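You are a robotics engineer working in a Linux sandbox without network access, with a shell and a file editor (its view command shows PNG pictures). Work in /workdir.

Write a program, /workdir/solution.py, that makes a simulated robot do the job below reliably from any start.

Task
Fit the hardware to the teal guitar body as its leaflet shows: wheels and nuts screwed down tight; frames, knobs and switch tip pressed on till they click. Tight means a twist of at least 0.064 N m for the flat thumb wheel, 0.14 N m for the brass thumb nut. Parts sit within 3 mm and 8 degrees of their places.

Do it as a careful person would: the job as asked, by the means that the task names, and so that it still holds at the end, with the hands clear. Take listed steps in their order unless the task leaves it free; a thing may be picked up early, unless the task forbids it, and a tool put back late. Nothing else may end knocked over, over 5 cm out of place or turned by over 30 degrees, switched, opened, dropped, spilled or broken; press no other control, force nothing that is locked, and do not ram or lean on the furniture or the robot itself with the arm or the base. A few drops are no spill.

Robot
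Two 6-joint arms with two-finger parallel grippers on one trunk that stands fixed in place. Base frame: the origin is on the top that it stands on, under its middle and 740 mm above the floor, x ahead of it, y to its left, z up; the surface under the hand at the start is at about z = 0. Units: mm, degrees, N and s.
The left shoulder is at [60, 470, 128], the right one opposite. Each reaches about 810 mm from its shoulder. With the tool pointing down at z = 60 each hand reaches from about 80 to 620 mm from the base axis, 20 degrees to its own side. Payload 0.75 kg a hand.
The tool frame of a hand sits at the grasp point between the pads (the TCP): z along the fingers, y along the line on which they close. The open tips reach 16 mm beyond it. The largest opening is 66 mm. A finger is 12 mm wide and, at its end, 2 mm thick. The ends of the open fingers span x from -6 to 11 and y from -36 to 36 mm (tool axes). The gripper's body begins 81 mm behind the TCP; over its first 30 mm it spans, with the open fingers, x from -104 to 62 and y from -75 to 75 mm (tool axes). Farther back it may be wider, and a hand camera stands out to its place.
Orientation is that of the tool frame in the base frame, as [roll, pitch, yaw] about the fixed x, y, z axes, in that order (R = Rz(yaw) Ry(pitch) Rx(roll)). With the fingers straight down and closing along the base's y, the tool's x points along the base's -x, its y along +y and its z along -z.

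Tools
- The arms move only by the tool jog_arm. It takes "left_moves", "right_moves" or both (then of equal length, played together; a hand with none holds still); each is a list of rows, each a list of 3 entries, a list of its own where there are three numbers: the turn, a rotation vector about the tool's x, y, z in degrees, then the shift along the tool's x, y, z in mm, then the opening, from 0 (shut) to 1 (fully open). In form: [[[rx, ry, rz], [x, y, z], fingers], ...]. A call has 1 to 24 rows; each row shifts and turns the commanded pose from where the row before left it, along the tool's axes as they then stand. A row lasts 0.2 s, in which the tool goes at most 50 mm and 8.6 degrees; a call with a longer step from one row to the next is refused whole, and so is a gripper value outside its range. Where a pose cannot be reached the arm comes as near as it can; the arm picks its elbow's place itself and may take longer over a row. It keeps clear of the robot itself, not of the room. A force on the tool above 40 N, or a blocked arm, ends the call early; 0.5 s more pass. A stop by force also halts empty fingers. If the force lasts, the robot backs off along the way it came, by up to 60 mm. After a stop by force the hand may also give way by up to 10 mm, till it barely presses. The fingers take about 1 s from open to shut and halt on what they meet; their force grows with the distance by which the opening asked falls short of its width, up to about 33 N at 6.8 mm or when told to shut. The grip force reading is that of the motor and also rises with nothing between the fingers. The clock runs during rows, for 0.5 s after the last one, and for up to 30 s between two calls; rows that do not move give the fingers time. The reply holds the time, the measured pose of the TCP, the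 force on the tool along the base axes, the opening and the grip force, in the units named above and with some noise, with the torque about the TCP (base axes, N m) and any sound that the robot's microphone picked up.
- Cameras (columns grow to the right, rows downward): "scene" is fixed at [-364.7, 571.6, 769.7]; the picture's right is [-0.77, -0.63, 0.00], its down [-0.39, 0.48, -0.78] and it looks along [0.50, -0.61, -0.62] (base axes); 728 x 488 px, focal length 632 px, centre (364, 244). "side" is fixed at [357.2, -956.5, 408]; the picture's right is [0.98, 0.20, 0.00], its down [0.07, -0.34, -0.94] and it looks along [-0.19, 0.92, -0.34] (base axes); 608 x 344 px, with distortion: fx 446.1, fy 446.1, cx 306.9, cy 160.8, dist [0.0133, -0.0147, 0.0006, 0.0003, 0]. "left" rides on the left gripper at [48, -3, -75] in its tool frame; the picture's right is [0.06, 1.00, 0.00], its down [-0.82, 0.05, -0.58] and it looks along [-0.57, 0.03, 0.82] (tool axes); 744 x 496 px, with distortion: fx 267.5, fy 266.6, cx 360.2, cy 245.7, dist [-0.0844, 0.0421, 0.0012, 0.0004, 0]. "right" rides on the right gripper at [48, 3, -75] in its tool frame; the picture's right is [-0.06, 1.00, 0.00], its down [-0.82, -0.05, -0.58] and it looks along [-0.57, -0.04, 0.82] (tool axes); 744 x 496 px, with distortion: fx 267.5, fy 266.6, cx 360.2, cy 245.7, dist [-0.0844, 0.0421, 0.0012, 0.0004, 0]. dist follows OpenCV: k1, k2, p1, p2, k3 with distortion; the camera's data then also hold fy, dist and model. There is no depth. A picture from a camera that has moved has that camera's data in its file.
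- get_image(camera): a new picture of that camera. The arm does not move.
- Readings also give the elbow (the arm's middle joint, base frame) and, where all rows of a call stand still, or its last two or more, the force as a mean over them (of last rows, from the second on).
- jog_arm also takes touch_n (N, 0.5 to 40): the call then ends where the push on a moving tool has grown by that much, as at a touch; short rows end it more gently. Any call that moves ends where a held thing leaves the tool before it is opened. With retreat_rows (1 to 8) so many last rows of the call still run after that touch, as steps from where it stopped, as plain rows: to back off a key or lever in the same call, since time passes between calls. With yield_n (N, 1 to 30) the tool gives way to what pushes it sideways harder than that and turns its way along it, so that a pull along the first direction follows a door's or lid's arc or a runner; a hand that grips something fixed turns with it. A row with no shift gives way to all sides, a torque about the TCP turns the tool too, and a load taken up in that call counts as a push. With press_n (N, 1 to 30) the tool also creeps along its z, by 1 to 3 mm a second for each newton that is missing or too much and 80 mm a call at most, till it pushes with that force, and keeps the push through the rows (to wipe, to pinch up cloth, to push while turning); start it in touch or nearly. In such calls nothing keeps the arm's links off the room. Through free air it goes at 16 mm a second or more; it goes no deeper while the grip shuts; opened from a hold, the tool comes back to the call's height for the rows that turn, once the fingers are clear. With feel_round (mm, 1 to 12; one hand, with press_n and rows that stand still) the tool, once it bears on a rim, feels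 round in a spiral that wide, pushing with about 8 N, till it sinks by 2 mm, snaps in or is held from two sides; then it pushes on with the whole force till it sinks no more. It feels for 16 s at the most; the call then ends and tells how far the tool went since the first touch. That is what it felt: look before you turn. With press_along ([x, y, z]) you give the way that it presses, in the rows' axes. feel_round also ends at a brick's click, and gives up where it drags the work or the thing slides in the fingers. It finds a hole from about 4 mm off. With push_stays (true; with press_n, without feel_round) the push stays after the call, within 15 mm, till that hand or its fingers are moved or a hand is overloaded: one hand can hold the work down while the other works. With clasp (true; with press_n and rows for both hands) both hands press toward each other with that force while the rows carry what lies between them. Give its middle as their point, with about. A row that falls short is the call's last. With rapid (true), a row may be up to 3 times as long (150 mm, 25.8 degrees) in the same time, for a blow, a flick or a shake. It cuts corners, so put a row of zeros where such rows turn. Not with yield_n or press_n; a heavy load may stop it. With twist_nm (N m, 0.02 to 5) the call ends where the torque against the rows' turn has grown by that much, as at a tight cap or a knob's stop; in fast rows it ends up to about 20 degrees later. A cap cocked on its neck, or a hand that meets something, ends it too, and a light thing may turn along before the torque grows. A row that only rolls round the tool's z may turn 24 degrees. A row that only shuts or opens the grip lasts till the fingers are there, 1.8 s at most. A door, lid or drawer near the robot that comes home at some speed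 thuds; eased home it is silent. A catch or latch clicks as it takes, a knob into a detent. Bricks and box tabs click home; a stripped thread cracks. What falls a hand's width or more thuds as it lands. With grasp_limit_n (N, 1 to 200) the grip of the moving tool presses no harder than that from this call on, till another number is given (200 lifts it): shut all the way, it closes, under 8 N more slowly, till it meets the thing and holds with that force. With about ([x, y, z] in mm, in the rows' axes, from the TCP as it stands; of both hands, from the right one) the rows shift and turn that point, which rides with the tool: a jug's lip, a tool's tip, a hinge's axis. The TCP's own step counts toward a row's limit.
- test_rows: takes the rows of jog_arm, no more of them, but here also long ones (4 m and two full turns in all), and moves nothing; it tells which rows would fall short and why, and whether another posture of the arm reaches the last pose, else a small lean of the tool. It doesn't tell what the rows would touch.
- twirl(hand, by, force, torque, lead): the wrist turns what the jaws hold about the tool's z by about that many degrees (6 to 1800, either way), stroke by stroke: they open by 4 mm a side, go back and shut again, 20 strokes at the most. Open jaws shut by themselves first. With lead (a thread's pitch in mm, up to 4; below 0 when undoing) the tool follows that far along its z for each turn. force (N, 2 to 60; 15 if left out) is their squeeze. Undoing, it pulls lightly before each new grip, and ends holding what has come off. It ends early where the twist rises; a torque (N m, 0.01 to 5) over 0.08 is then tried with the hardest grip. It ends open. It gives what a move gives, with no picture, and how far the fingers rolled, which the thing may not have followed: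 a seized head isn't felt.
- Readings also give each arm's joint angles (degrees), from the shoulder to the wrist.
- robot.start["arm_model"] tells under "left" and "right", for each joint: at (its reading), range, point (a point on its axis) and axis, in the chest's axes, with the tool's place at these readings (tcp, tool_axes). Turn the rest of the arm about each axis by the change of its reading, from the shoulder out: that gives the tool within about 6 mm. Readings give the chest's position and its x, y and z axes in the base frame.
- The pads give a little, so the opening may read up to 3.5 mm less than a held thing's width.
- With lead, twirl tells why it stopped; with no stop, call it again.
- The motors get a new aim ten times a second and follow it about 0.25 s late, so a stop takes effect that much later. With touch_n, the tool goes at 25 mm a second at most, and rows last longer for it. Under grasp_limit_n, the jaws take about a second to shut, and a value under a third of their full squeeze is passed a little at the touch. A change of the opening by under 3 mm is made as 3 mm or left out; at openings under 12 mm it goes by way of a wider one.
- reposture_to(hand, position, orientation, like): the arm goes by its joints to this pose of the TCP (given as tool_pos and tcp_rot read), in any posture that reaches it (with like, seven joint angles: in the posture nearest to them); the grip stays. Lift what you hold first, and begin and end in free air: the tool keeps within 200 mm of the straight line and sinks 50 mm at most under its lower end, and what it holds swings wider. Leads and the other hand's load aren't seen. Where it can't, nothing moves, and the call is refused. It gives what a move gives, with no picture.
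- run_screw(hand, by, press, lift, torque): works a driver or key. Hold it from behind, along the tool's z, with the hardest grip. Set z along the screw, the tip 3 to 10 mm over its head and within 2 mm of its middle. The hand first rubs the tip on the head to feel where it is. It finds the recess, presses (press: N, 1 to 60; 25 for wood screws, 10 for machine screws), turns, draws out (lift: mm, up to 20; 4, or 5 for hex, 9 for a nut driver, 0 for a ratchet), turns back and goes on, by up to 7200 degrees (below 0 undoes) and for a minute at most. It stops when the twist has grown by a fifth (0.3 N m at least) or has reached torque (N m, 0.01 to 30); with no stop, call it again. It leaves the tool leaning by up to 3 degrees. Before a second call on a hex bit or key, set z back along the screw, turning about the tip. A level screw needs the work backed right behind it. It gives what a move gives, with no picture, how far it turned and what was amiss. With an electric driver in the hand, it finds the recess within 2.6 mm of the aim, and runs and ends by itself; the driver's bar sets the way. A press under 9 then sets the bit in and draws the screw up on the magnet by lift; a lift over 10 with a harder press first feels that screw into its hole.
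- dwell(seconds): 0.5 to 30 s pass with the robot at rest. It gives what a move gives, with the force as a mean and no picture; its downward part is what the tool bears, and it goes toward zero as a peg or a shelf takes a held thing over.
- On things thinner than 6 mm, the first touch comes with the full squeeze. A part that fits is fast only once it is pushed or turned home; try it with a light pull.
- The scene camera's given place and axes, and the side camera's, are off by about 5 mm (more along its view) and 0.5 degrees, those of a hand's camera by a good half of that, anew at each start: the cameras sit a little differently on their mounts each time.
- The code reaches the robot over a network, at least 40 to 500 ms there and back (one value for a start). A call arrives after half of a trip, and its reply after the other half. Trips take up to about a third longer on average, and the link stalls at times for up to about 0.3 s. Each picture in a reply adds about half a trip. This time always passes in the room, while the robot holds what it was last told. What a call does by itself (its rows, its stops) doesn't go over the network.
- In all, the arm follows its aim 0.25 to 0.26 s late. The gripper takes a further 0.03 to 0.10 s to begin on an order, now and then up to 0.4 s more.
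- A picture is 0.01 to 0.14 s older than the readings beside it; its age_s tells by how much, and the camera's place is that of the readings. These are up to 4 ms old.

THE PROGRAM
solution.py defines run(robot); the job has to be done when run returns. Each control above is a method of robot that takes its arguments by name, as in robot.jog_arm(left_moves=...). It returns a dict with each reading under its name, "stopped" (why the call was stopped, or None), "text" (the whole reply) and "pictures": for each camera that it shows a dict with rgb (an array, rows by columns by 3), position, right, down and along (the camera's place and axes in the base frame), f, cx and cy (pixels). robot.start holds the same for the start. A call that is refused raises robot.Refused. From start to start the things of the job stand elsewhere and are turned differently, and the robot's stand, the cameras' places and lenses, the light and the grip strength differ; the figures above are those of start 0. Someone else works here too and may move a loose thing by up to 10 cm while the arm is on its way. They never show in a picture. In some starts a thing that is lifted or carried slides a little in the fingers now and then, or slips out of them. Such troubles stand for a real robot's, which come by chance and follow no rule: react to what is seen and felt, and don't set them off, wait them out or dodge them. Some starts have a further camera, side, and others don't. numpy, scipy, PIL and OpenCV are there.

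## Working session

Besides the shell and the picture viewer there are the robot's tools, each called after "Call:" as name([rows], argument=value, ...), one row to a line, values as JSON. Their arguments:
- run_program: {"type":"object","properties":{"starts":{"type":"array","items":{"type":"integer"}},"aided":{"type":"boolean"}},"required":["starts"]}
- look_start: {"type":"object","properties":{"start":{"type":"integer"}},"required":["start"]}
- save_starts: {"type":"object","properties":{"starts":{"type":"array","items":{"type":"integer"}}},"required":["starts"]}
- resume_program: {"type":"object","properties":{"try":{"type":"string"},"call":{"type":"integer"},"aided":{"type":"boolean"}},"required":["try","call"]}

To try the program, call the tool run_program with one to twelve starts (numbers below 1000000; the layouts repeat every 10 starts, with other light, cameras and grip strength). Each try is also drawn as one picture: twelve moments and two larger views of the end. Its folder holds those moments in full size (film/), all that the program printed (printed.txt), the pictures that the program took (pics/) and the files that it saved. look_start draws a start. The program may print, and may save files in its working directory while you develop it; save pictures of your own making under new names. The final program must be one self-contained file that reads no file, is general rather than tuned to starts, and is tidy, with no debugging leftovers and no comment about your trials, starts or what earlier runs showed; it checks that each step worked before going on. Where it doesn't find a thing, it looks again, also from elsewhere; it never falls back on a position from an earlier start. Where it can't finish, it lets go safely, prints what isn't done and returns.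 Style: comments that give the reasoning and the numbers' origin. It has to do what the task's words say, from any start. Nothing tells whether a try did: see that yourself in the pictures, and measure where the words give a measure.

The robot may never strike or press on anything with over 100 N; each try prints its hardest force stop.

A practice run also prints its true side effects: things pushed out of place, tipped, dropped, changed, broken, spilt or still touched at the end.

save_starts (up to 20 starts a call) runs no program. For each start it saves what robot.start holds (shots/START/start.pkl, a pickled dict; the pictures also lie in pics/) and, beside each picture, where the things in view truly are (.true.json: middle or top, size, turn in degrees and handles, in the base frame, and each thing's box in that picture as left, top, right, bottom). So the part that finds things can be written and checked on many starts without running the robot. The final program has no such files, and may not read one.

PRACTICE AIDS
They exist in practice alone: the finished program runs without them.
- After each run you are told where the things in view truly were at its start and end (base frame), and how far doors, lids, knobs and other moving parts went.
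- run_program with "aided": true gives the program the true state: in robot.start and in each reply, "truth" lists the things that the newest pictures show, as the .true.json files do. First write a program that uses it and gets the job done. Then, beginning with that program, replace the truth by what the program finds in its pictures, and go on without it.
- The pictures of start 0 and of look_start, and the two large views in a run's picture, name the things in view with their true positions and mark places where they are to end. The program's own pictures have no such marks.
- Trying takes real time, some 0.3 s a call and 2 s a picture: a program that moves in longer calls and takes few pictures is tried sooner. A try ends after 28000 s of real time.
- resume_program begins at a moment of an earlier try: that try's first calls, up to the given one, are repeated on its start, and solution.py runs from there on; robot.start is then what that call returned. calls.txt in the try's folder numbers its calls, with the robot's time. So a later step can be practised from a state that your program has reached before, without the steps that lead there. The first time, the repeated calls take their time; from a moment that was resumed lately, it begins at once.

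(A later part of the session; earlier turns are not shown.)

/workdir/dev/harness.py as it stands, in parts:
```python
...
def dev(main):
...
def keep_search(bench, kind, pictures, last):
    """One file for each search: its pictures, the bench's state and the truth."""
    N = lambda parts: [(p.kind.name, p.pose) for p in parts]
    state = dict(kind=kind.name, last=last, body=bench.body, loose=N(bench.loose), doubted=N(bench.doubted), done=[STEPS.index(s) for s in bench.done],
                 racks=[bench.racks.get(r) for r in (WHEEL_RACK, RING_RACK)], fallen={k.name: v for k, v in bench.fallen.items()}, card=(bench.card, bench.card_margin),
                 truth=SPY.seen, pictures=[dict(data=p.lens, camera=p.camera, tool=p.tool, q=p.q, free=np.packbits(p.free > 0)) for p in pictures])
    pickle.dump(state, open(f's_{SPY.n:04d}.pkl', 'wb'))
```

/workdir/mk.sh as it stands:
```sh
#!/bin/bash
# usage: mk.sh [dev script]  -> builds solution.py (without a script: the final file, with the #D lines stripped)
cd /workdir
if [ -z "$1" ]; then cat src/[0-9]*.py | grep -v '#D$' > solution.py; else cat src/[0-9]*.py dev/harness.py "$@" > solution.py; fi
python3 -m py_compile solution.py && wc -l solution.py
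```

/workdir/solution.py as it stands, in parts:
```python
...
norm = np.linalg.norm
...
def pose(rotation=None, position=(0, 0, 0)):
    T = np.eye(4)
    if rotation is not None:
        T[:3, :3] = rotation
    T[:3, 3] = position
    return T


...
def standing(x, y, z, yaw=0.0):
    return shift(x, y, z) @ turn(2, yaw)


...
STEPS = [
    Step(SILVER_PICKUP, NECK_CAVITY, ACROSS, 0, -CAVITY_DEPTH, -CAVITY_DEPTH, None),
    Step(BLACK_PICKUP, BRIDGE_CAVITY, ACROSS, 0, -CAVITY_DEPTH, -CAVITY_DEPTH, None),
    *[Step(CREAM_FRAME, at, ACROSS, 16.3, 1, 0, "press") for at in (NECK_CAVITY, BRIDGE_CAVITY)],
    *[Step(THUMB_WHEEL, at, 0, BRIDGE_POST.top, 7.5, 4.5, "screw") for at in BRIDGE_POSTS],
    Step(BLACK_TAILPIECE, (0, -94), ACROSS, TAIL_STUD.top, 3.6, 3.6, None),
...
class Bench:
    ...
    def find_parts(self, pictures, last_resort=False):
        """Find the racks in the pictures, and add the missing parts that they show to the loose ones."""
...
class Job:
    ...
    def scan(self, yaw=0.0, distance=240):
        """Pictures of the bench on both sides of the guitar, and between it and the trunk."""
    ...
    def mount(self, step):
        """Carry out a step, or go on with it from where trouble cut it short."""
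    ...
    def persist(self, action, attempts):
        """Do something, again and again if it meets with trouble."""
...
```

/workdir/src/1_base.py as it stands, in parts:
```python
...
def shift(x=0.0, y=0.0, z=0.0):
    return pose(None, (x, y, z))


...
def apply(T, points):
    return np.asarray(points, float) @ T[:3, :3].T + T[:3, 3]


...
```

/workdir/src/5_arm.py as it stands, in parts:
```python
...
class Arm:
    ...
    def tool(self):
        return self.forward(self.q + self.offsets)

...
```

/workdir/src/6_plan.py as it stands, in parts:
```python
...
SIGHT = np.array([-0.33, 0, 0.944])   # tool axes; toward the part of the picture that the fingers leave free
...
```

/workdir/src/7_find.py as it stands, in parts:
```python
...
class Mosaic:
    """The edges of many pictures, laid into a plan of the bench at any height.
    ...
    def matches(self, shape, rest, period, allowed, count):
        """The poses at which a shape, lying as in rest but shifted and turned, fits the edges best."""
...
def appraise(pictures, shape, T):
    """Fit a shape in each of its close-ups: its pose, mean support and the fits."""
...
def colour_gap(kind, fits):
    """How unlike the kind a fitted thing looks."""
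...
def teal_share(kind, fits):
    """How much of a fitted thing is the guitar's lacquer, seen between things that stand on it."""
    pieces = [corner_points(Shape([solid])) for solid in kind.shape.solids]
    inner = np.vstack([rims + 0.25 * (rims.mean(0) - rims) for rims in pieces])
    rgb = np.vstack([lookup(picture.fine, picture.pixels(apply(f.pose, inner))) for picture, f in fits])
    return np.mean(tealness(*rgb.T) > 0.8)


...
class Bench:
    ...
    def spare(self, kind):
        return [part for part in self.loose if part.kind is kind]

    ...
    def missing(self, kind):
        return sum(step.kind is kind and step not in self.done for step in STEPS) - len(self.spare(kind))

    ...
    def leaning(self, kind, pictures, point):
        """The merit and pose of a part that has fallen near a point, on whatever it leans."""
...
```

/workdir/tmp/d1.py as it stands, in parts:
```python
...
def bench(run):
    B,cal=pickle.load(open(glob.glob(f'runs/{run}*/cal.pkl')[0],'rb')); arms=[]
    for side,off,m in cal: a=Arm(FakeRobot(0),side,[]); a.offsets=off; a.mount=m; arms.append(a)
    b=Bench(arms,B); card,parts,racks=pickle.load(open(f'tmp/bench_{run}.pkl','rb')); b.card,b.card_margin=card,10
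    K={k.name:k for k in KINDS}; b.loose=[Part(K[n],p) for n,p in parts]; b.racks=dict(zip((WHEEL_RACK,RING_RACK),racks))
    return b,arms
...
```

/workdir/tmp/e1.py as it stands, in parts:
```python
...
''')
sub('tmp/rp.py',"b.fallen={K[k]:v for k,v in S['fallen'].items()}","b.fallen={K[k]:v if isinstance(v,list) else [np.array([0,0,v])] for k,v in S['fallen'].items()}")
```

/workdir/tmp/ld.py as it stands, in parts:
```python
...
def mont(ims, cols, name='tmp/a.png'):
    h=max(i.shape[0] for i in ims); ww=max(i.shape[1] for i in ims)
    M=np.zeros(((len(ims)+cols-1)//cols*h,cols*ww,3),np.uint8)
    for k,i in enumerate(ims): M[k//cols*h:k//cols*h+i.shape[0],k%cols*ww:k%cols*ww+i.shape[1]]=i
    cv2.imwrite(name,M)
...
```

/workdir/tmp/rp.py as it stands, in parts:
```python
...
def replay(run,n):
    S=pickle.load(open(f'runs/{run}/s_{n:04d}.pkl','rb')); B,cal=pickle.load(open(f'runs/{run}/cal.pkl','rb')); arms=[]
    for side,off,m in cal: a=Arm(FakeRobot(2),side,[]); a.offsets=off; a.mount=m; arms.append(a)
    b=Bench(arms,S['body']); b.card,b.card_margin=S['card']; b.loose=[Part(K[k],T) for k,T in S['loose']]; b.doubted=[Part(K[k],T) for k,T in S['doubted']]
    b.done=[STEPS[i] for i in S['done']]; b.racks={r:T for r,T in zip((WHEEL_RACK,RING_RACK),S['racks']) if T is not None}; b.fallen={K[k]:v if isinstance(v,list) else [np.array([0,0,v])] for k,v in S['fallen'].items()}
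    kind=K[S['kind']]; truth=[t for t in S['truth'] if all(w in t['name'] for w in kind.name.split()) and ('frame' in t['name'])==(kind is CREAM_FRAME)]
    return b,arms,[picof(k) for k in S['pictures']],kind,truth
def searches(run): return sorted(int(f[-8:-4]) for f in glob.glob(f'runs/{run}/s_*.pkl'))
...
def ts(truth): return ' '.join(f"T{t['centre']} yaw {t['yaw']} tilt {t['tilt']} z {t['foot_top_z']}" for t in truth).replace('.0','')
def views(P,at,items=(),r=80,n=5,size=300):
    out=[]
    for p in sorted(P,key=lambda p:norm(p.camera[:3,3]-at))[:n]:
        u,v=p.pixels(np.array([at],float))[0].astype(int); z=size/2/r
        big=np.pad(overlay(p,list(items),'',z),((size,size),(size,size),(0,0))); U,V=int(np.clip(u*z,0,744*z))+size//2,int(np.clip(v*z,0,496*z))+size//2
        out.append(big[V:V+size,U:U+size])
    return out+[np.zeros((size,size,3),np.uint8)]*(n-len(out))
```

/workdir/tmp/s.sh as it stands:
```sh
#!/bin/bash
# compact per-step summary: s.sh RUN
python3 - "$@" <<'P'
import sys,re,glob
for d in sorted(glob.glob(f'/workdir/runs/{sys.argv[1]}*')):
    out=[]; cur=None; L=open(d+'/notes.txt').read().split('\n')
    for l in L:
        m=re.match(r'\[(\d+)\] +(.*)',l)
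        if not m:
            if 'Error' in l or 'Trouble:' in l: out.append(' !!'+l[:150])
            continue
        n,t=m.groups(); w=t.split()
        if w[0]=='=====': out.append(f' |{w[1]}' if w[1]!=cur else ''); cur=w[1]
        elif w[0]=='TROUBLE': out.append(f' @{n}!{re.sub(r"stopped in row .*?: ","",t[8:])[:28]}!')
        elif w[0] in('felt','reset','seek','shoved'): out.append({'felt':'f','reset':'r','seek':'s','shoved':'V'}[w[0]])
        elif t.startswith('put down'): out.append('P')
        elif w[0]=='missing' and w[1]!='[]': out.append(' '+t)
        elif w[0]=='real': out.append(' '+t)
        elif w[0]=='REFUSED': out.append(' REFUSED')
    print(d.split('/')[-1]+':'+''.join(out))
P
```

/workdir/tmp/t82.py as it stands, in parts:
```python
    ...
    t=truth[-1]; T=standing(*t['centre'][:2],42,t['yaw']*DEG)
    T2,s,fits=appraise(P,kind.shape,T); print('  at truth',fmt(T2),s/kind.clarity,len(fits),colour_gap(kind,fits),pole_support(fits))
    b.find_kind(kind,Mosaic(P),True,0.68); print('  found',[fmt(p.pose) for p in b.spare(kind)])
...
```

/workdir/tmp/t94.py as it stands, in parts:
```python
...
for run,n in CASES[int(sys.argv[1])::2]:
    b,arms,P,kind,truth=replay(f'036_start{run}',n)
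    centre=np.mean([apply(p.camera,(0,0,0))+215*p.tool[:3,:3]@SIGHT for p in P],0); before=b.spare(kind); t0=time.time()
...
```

```bash
cd /workdir; cat > tmp/t95.py <<'E'
exec(open('tmp/rp.py').read())
for run,n in ((171,697),(174,734),(170,822)):
    b,arms,P,kind,truth=replay(f'036_start{run}',n)
    print(run,n,b.missing(kind),[fmt(p.pose) for p in b.spare(kind)],len(b.done),ts(truth))
    centre=np.mean([apply(p.camera,(0,0,0))+215*p.tool[:3,:3]@SIGHT for p in P],0)
    m,T=b.leaning(kind,P,centre); print(m,T is not None and fmt(T))
E
python3 tmp/t95.py; grep -n "pickup frame" runs/036_start171/notes.txt | grep -v cand | cut -c1-150 | head -20
```

```text
171 697 0 ['(561.0 319.4 0.1|-0.3 0.3 170.3)'] 3 T[558, 315, 5] yaw 170 tilt 0 z [0, 9] T[356, -14, 55] yaw 99 tilt 17 z [42, 68]
    leaning pickup frame (362.3 -12.9 47.0|-2.7 14.5 97.8) 0.87 4 gaps -1.9 -17.4
    leaning pickup frame (365.5 -10.6 31.1|-9.5 18.6 94.6) 0.48 4 gaps -23.0 -37.8
    leaning pickup frame (361.2 -14.1 51.5|3.3 16.8 99.7) 1.02 4 gaps 3.1 -14.9
    leaning pickup frame (371.6 -6.5 27.3|-1.5 15.4 98.9) 0.58 4 gaps -20.9 -38.4
    leaning pickup frame (363.5 -4.3 24.6|-2.4 13.0 98.5) 0.45 4 gaps -29.7 -40.7
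    leaning pickup frame (360.5 -3.8 40.6|-29.6 -18.4 97.4) 0.46 4 gaps -18.8 -35.1
1.0173800161870938 (361.2 -14.1 51.5|3.3 16.8 99.7)
174 734 0 ['(385.3 420.3 0.0|0.0 0.0 -90.0)'] 3 T[378, 423, 5] yaw 90 tilt 0 z [0, 9] T[391, 111, 47] yaw 155 tilt 180 z [42, 51]
    leaning pickup frame (389.7 108.7 40.9|-0.3 -0.6 154.9) 0.96 4 gaps -1.1 -1.5
    leaning pickup frame (392.3 112.0 29.7|-21.5 1.6 155.0) 0.63 4 gaps -18.9 -29.5
    leaning pickup frame (388.1 109.4 46.6|-4.0 -9.0 156.1) 0.69 4 gaps 4.6 -2.1
    leaning pickup frame (320.5 33.6 61.4|-18.2 -16.0 106.0) -0.01 1 gaps 7.0 -11.1
    leaning pickup frame (396.3 110.8 22.9|-8.5 11.4 154.8) 0.71 4 gaps -19.1 -30.1
    leaning pickup frame (395.6 108.3 29.4|-32.5 21.5 152.1) 0.45 4 gaps -24.6 -43.3
0.9636951159540937 (389.7 108.7 40.9|-0.3 -0.6 154.9)
170 822 0 ['(364.6 208.3 1.8|-0.8 -0.4 90.1)'] 3 T[305, 83, 49] yaw 149 tilt 8 z [38, 60] T[368, 211, 8] yaw 90 tilt 176 z [0, 16]
    leaning pickup frame (299.4 80.1 44.2|5.1 -5.6 148.8) 1.03 4 gaps 0.4 -14.0
    leaning pickup frame (300.9 80.7 38.9|-2.5 -2.4 150.5) 0.67 4 gaps -3.9 -22.2
    leaning pickup frame (299.4 80.1 44.2|5.2 -5.7 148.8) 1.04 4 gaps 0.4 -14.0
    leaning pickup frame (305.2 83.0 22.4|-4.9 4.1 150.6) 0.55 4 gaps -21.7 -38.3
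    leaning pickup frame (298.2 76.4 56.9|16.0 -12.1 147.6) 0.55 4 gaps 9.8 -1.9
    leaning pickup frame (303.6 84.5 37.7|22.5 -0.8 145.1) 0.59 4 gaps -8.4 -21.9
1.0373894160795891 (299.4 80.1 44.2|5.2 -5.7 148.8)
159:[525] ===== 2 pickup frame  
160:[527] plan pickup frame left 1.0 (296.2 335.2 0.4|-0.2 -0.3 38.3) tool (297.9 332.8 21.1|0.3 -0.2 -51.7) fit 
168:[546] ===== 2 pickup frame  
178:[561] seek pickup frame ['(561.0 319.4 0.1|-0.3 0.3 170.3)', '(343.8 247.8 -0.2|0.0 -0.4 55.2)'] T[558.0, 315.0] yaw 170.0 tilt 0 z [0.0, 9.0] T[3
179:[563] plan pickup frame left 1.0 (343.8 247.8 -0.2|0.0 -0.4 55.2) tool (346.2 245.9 20.5|0.4 0.0 -34.8) fit 
186:[579] ===== 2 pickup frame  
197:[594] seek pickup frame ['(561.0 319.4 0.1|-0.3 0.3 170.3)', '(347.6 246.6 0.1|-0.1 -0.2 58.2)'] T[558.0, 315.0] yaw 170.0 tilt 0 z [0.0, 9.0] T[3
198:[596] plan pickup frame left 1.0 (347.6 246.6 0.1|-0.1 -0.2 58.2) tool (350.1 245.0 20.9|0.2 -0.1 -31.8) fit 
213:[616] ===== 2 pickup frame held 
224:[625] ===== 2 pickup frame held 
235:[634] ===== 2 pickup frame held 
244:[649] ===== 3 pickup frame  
245:[651] plan pickup frame left 3.2 (328.8 302.5 0.0|0.0 0.0 -120.0) tool (334.8 299.0 18.9|-0.0 20.0 -30.0) fit 
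252:[669] ===== 3 pickup frame  
269:[697] seek pickup frame ['(561.0 319.4 0.1|-0.3 0.3 170.3)'] T[558.0, 315.0] yaw 170.0 tilt 0 z [0.0, 9.0] T[356.0, -14.0] yaw 99.0 tilt 17 z [42.
270:[698] plan pickup frame left 3.4 (561.0 319.4 0.1|-0.3 0.3 170.3) tool (561.9 325.3 19.7|-0.3 14.7 80.2) fit 
272:[702] plan pickup frame left 4.0 (560.2 320.5 -0.8|0.4 -0.3 -9.8) tool (560.3 321.7 20.6|0.3 -19.6 -99.9) fit 
287:[725] ===== 3 pickup frame held 
298:[736] ===== 3 pickup frame held 
309:[746] ===== 3 pickup frame held 
```

```bash
cd /workdir; for r in 180 185; do echo $r $(grep -c get_image runs/037_start$r/calls.txt) $(ls runs/037_start$r/pics/*.png | grep -v "/000_" | wc -l); paste <(grep get_image runs/037_start$r/calls.txt | cut -d' ' -f1,2) <(ls runs/037_start$r/pics | grep png | grep -v "^000_" | sort -n) > tmp/map$r.txt; done; grep -E "\s(229|235|238|251|254)_" tmp/map180.txt;  grep -E "\s(1111|1125|1128|1137|1141|1155|1159|1181|1230|1232|1247|1250|1253)_" tmp/map185.txt; head -12 runs/037_start180/calls.txt; awk '$1>1085 && $1<1135' runs/037_start185/calls.txt | awk '{printf "%s:%s:%s ", $1,$2,substr($4,1,3)}'
```

```text
180 189 189
185 599 599
202 235.7	229_left.png
207 244.0	235_left.png
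210 245.6	238_left.png
222 263.0	251_left.png
225 267.1	254_left.png
1051 1432.1	1111_left.png
1064 1449.4	1125_left.png
1067 1450.9	1128_left.png
1076 1463.2	1137_left.png
1080 1466.5	1141_left.png
1094 1486.7	1155_left.png
1098 1489.9	1159_left.png
1119 1522.2	1181_left.png
1168 1589.8	1230_left.png
1170 1595.4	1232_left.png
1184 1614.5	1247_left.png
1187 1616.0	1250_left.png
1190 1618.7	1253_left.png
1 1.1 s dwell
2 1.2 s get_image
3 2.4 s dwell
4 2.5 s get_image
5 2.7 s get_image
6 4.5 s jog_arm
7 4.6 s get_image
8 4.8 s get_image
9 6.6 s jog_arm
10 6.7 s get_image
11 7.0 s get_image
12 8.6 s jog_arm
1086:1475.6:jog 1087:1476.7:jog 1088:1478.2:jog 1089:1479.7:jog 1090:1482.3:jog 1091:1483.4:jog 1092:1485.0:jog 1093:1486.5:jog 1094:1486.7:get 1095:1488.2:jog 1096:1488.4:get 1097:1489.8:jog 1098:1489.9:get 1099:1491.3:jog 1100:1493.4:jog 1101:1495.4:jog 1102:1497.5:jog 1103:1498.6:jog 1104:1499.7:jog 1105:1500.7:jog 1106:1502.2:jog 1107:1503.7:jog 1108:1504.8:jog 1109:1506.2:jog 1110:1507.9:jog 1111:1509.4:jog 1112:1510.9:jog 1113:1512.8:jog 1114:1514.5:jog 1115:1516.3:jog 1116:1518.7:jog 1117:1520.5:jog 1118:1522.0:jog 1119:1522.2:get 1120:1523.9:jog 1121:1524.9:jog 1122:1526.0:jog 1123:1527.1:jog 1124:1529.2:jog 1125:1531.3:jog 1126:1533.2:jog 1127:1534.2:jog 1128:1535.3:jog 1129:1537.7:jog 1130:1539.5:jog 1131:1539.7:get 1132:1540.4:tes 1133:1544.9:jog 1134:1545.0:get 
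```

```bash
cd /workdir; cat > dev/resume.py <<'E'
# goes on from a resumed moment: clock -> (steps done, lost point, last step to do)
TABLE = {267: (2, (339, 27, 85), 3), 1618: (12, (390, 180, 10), 12), 1449: (12, None, 12)}
def main(robot):
    k, lost, last = TABLE[min(TABLE, key=lambda t: abs(t - robot.start['clock']))]
    job = Job(robot); plain = spot_body_roughly
    globals()['spot_body_roughly'] = lambda picture, start, others=(): plain(picture, start, [(s.kind.shape, start @ standing(*s.at, s.seat, s.yaw)) for s in STEPS[:k]])
    try:
        job.persist(job.survey, 3); job.bench.done = STEPS[:k]
        pictures = job.scan(); keep_search(job.bench, STEPS[k].kind, pictures, False); job.bench.find_parts(pictures)
        if lost is not None:
            job.lost = np.array(lost, float); job.bench.loose = [p for p in job.bench.loose if norm(p.pose[:2, 3] - lost[:2]) > 60]
        for step in STEPS[k:last + 1]: job.persist(lambda: job.mount(step), 8)
        job.persist(job.withdraw, 3)
    finally:
        if job.bench: pickle.dump((job.bench.body, [(a.side, a.offsets, a.mount) for a in job.arms]), open('cal.pkl', 'wb'))
run = dev(main)
E
./mk.sh dev/resume.py
```

```text
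2703 solution.py
```

Call:
resume_program(try="037_start180", call=225, aided=true)

```text
start 180: the program ran to its end; ended at 597 s after 250 calls; force stops 0; side effects: none; picture: runs/038_start180/film.png
truly, at the start (base frame, mm): silver pickup middle [85.0, 195.0, 17.0], turned 68.0 degrees; black pickup middle [299.0, 230.0, 17.0], turned -29.0 degrees; silver bridge middle [535.0, -346.0, 7.0], turned 93.0 degrees; black tailpiece middle [76.0, -309.0, 6.0], turned -106.0 degrees; black switch ring middle [432.0, 236.0, 16.0], turned -91.0 degrees; white pickguard middle [432.0, 341.0, 16.0], turned -91.0 degrees; cream pickup frame middle [195.0, 278.0, 5.0], turned -61.0 degrees; cream pickup frame middle [315.0, 327.0, 5.0], turned -68.0 degrees; flat thumb wheel middle [363.0, -299.0, 15.0], turned -94.0 degrees; brass thumb nut middle [266.0, -422.0, 6.0], turned -98.0 degrees; flat thumb wheel middle [418.0, -302.0, 15.0], turned -94.0 degrees; brass thumb nut middle [332.0, -426.0, 12.0], turned 137.0 degrees; gold guitar knob middle [191.0, -454.0, 8.0], turned -104.0 degrees; gold guitar knob middle [245.0, -258.0, 8.0], turned -179.0 degrees; black guitar knob middle [138.0, -103.0, 8.0], turned 57.0 degrees; black guitar knob middle [520.0, -270.0, 8.0], turned 73.0 degrees
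truly, at the end (base frame, mm): silver pickup middle [339.0, 28.0, 41.0], turned -91.0 degrees; black pickup middle [340.0, -58.0, 41.0], turned -89.0 degrees; silver bridge middle [535.0, -346.0, 7.0], turned 93.0 degrees; black tailpiece middle [76.0, -309.0, 6.0], turned -106.0 degrees; black switch ring middle [432.0, 236.0, 16.0], turned -91.0 degrees; white pickguard middle [432.0, 341.0, 16.0], turned -91.0 degrees; cream pickup frame middle [340.0, -58.0, 47.0], turned 92.0 degrees; cream pickup frame middle [340.0, 28.0, 47.0], turned 89.0 degrees; flat thumb wheel middle [363.0, -299.0, 15.0], turned -94.0 degrees; brass thumb nut middle [266.0, -422.0, 6.0], turned -98.0 degrees; flat thumb wheel middle [418.0, -302.0, 15.0], turned -94.0 degrees; brass thumb nut middle [332.0, -426.0, 12.0], turned 137.0 degrees; gold guitar knob middle [191.0, -454.0, 8.0], turned -104.0 degrees; gold guitar knob middle [245.0, -258.0, 8.0], turned -179.0 degrees; black guitar knob middle [138.0, -103.0, 8.0], turned 57.0 degrees; black guitar knob middle [520.0, -270.0, 8.0], turned 73.0 degrees
```

Call:
resume_program(try="037_start185", call=1190, aided=true)

```text
start 185: the program ran to its end; ended at 2649 s after 973 calls; force stops 0; side effects: none; picture: runs/039_start185/film.png
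truly, at the start (base frame, mm): silver pickup middle [330.0, 239.0, 17.0], turned -125.0 degrees; black pickup middle [316.0, 393.0, 17.0], turned -52.0 degrees; silver bridge middle [131.0, -138.0, 7.0], turned 157.0 degrees; black tailpiece middle [515.0, -398.0, 6.0], turned 144.0 degrees; black switch ring middle [438.0, 228.0, 16.0], turned -88.0 degrees; white pickguard middle [433.0, 333.0, 16.0], turned -88.0 degrees; cream pickup frame middle [585.0, 360.0, 5.0], turned -134.0 degrees; cream pickup frame middle [147.0, 273.0, 5.0], turned 6.0 degrees; flat thumb wheel middle [365.0, -305.0, 15.0], turned -90.0 degrees; brass thumb nut middle [333.0, -441.0, 10.0], turned 66.0 degrees; flat thumb wheel middle [420.0, -305.0, 15.0], turned -90.0 degrees; brass thumb nut middle [523.0, -179.0, 6.0], turned -91.0 degrees; gold guitar knob middle [221.0, -373.0, 8.0], turned 99.0 degrees; gold guitar knob middle [154.0, -292.0, 8.0], turned 107.0 degrees; black guitar knob middle [213.0, -268.0, 8.0], turned -172.0 degrees; black guitar knob middle [261.0, -317.0, 8.0], turned 140.0 degrees
truly, at the end (base frame, mm): silver pickup middle [339.0, 27.0, 41.0], turned -90.0 degrees; black pickup middle [339.0, -59.0, 41.0], turned 91.0 degrees; silver bridge middle [338.0, -105.0, 59.0], turned 90.0 degrees; black tailpiece middle [338.0, -153.0, 51.0], turned 89.0 degrees; black switch ring middle [429.0, 98.0, 44.0], turned -43.0 degrees; white pickguard middle [264.0, 41.0, 51.0], turned -90.0 degrees; cream pickup frame middle [339.0, -59.0, 47.0], turned -88.0 degrees; cream pickup frame middle [339.0, 27.0, 47.0], turned 89.0 degrees; brass thumb nut middle [298.0, -153.0, 63.0], turned 91.0 degrees; flat thumb wheel middle [302.0, -105.0, 49.0], turned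 -53.0 degrees; brass thumb nut middle [380.0, -153.0, 63.0], turned 10.0 degrees; gold guitar knob middle [221.0, -373.0, 8.0], turned 99.0 degrees; gold guitar knob middle [154.0, -292.0, 8.0], turned 107.0 degrees; black guitar knob middle [213.0, -268.0, 8.0], turned -172.0 degrees; black guitar knob middle [261.0, -317.0, 8.0], turned 140.0 degrees; cream switch tip middle [386.0, 191.0, 11.0], turned 5.0 degrees
tep in STEPS[k:last + 1]: job.persist(lambda: job.mount(step), 8)
                                   ~~~~~~~~~~~^^^^^^^^^^^^^^^^^^^^^^^^^^^^
  File "solution.py", line 2568, in persist
    return action()
  File "solution.py", line 2699, in <lambda>
    for step in STEPS[k:last + 1]: job.persist(lambda: job.mount(step), 8)
                                                       ~~~~~~~~~^^^^^^
  File "solution.py", line 2535, in mount
    self.fetch(step)
    ~~~~~~~~~~^^^^^^
  File "solution.py", line 2160, in fetch
    self.seek(step.kind)
    ~~~~~~~~~^^^^^^^^^^^
  File "solution.py", line 2131, in seek
    raise Stuck("it is nowhere to be seen")
<run_path>.Stuck: it is nowhere to be seen
```

```bash
cd /workdir; bash tmp/s.sh 038; grep -v "cand\|rack" runs/039_start185/notes.txt | cut -c1-170 | head -30; cat > tmp/t95.py <<'E'
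exec(open('tmp/rp.py').read())
run='039_start185'; print(searches(run)); ims=[]
for n in searches(run)[1:3]:
    b,arms,P,kind,truth=replay(run,n); T=shift(386,191,0)
    T2,s,fits=appraise(P,kind.shape,T); print(n,len(P),'at truth',fmt(T2),s/kind.clarity,[round(f.support/kind.clarity,2) for _,f in fits],colour_gap(kind,fits),teal_share(kind,fits))
    M=Mosaic(P); print([p[:2,3].round() for p in M.matches(kind.shape,np.eye(4),0,lambda at:np.ones(len(at),bool),10)])
    ims+=views(P,np.array([386,191,10]),[(kind.shape,T2)],r=30)+views(P,np.array([386,191,10]),[],r=30)
mont(ims,5)
E
python3 tmp/t95.py
```

```text
038_start180: |2s |3 real 212 cpu 47
[7] right mount 0.85 0.98 (-0.05 -0.11 0.30|-0.09 0.01 -0.01)
[10] left mount 0.97 0.97 (0.09 -0.04 -0.03|-0.03 -0.03 -0.01)
[51] body (337.4 -64.1 42.0|0.0 0.0 -0.7) card (525.6 59.1 0.0|0.0 0.0 -0.5) [array([ 0.47, -0.26,  0.41, -2.62,  0.97,  2.82]), array([-0.42,  0.4 , -0.47, -1.11, -1.15,
[131] ===== 12 switch tip  
[148] seek switch tip [] 
[163] seek switch tip [] 
[165]   < test_rows right hand would fall short: row 12 (row 12: the arm is stretched; short by 32.0 mm and 3.0 degrees; another posture of the arm reaches the last pose)
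[260] seek switch tip [] 
[340] seek switch tip [] T[386.0, 191.0] yaw 5.0 tilt 11 z [0.0, 23.0]
[340] TROUBLE it is nowhere to be seen
[342] ===== 12 switch tip  
[359] seek switch tip [] T[386.0, 191.0] yaw 5.0 tilt 11 z [0.0, 23.0]
[374] seek switch tip [] T[386.0, 191.0] yaw 5.0 tilt 11 z [0.0, 23.0]
[376]   < test_rows right hand would fall short: row 11 (row 11: the arm is stretched; short by 9.0 mm and 1.0 degrees; another posture of the arm reaches the last pose)
[471] seek switch tip [] 
[551] seek switch tip ['(381.6 178.7 6.5|90.0 0.0 136.1)'] T[386.0, 191.0] yaw 5.0 tilt 11 z [0.0, 23.0]
[552] plan switch tip left 12.1 (381.6 178.7 6.5|90.0 0.0 136.1) tool (395.8 193.4 16.3|-0.0 35.0 46.1) regrip (390.0 300.0 0.0|0.0 0.0 180.0)
[555] spot (2.57 0.19 4.43|0.02 -16.14 -0.01) z -0.0 0.59 31 T[386.0, 191.0] yaw 5.0 tilt 11 z [0.0, 23.0]
[570] seek switch tip [] T[386.0, 191.0] yaw 5.0 tilt 11 z [0.0, 23.0]
[585] seek switch tip [] T[386.0, 191.0] yaw 5.0 tilt 11 z [0.0, 23.0]
[682] seek switch tip [] 
[762] seek switch tip ['(381.8 179.3 6.4|90.0 0.0 135.6)'] T[386.0, 191.0] yaw 5.0 tilt 11 z [0.0, 23.0]
[763] plan switch tip left 14.3 (381.8 179.3 6.4|90.0 0.0 135.6) tool (387.4 185.0 18.9|0.0 -0.0 -134.4) regrip (400.5 240.0 6.3|90.0 0.0 -90.0)
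[766] spot (1.43 0.07 3.13|-0.00 -10.77 0.00) z 0.2 0.47 39 T[386.0, 191.0] yaw 5.0 tilt 11 z [0.0, 23.0]
[781] seek switch tip [] T[386.0, 191.0] yaw 5.0 tilt 11 z [0.0, 23.0]
[796] seek switch tip [] T[386.0, 191.0] yaw 5.0 tilt 11 z [0.0, 23.0]
[893] seek switch tip [] 
[973] seek switch tip [] T[386.0, 191.0] yaw 5.0 tilt 11 z [0.0, 23.0]
[973] TROUBLE it is nowhere to be seen
[973] Traceback (most recent call last):
[131, 148, 163, 260, 340, 359, 374, 471, 551, 570, 585, 682, 762, 781, 796, 893, 973]
148 5 at truth (388.2 186.4 0.0|-0.1 0.0 0.1) 0.59551393728223 [np.float64(0.56), np.float64(0.61), np.float64(0.72), np.float64(0.49)] 0.007894546 0.0
[array([387., 187.]), array([443.,  79.]), array([252., -23.]), array([384., -37.]), array([246.,  53.]), array([285., -26.]), array([299., -23.]), array([618., 203.]), array([386.,  11.]), array([594., 199.])]
163 10 at truth (388.3 186.4 0.0|-0.0 0.0 0.1) 0.6381968641114983 [np.float64(0.66), np.float64(0.56), np.float64(0.61), np.float64(0.72)] 0.11283289 0.0
[array([387., 187.]), array([252., -25.]), array([231., -74.]), array([544., -16.]), array([441.,  79.]), array([550., -29.]), array([252.,  -8.]), array([285., -25.]), array([444.,  94.]), array([384., -37.])]
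```

View /workdir/tmp/a.png

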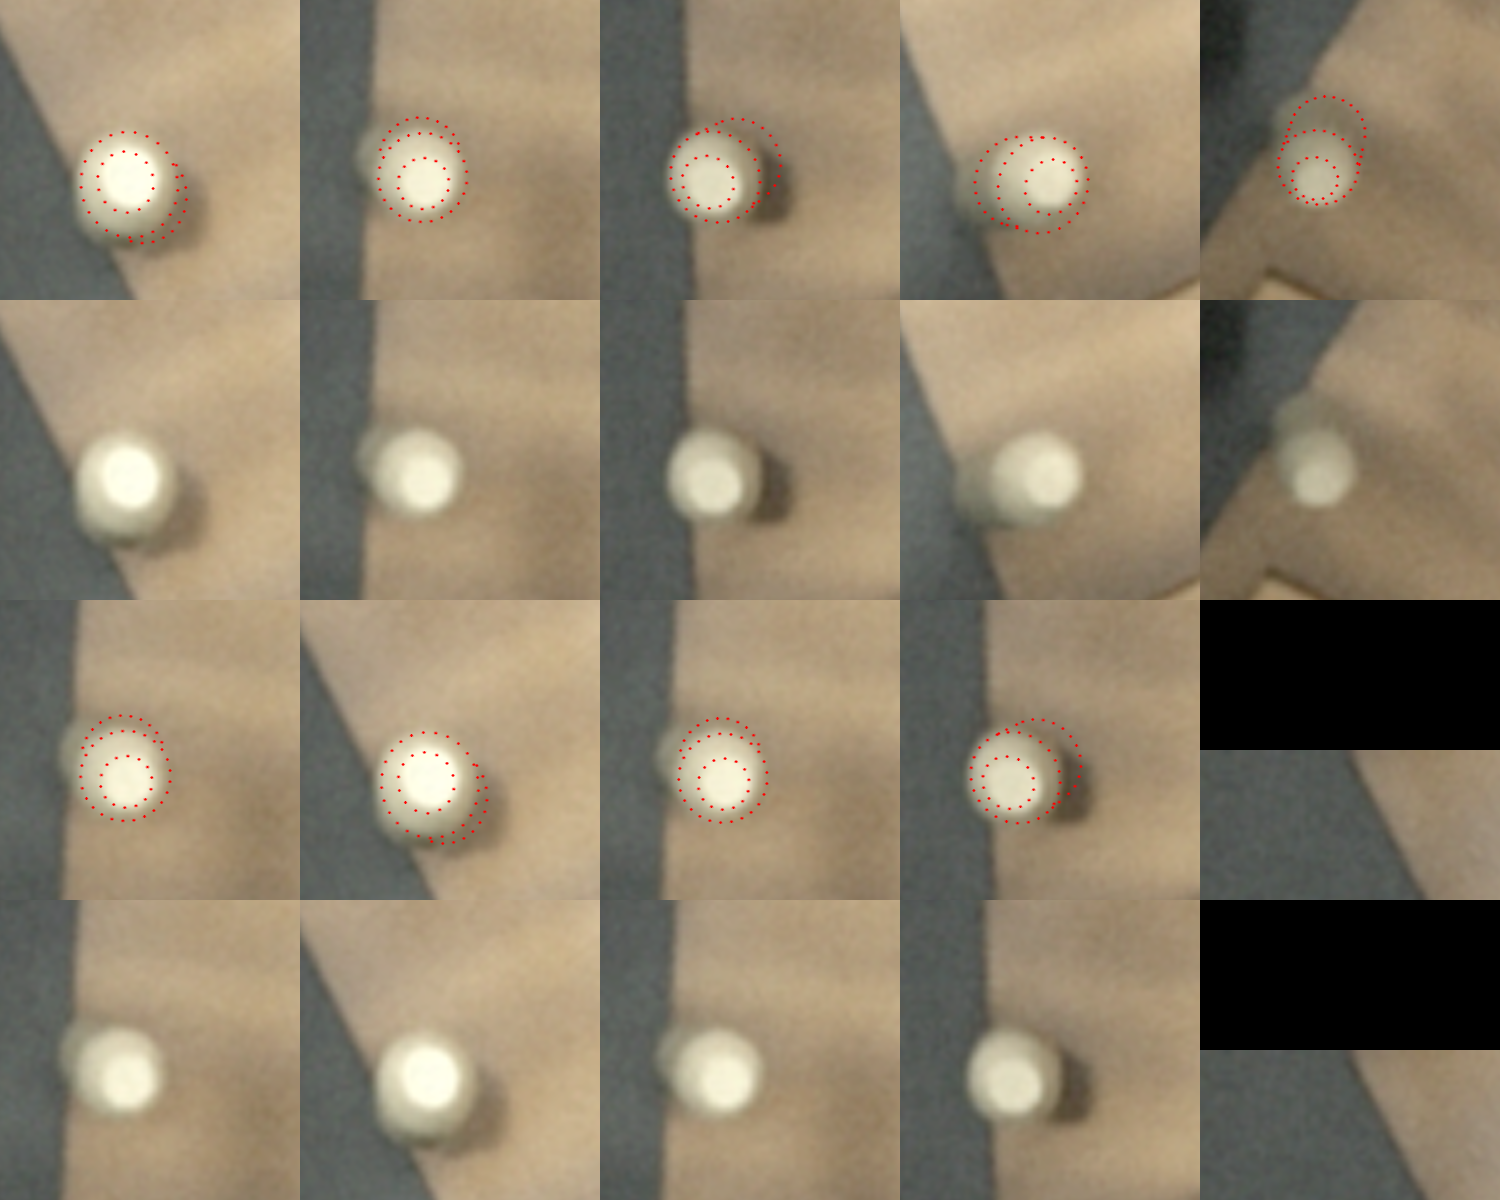

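```bash
cd /workdir && ls && wc -l src/* && cat mk.sh
```

```text
__pycache__
dev
mk.sh
old
pics
runs
shots
solution.py
src
start0
tmp
    80 src/1_base.py
   157 src/2_shapes.py
   156 src/3_models.py
   285 src/4_vision.py
   360 src/5_arm.py
   372 src/6_plan.py
   567 src/7_find.py
   626 src/8_job.py
  2603 total
#!/bin/bash
# usage: mk.sh [dev script]  -> builds solution.py (without a script: the final file, with the #D lines stripped)
cd /workdir
if [ -z "$1" ]; then cat src/[0-9]*.py | grep -v '#D$' > solution.py; else cat src/[0-9]*.py dev/harness.py "$@" > solution.py; fi
python3 -m py_compile solution.py && wc -l solution.py
```

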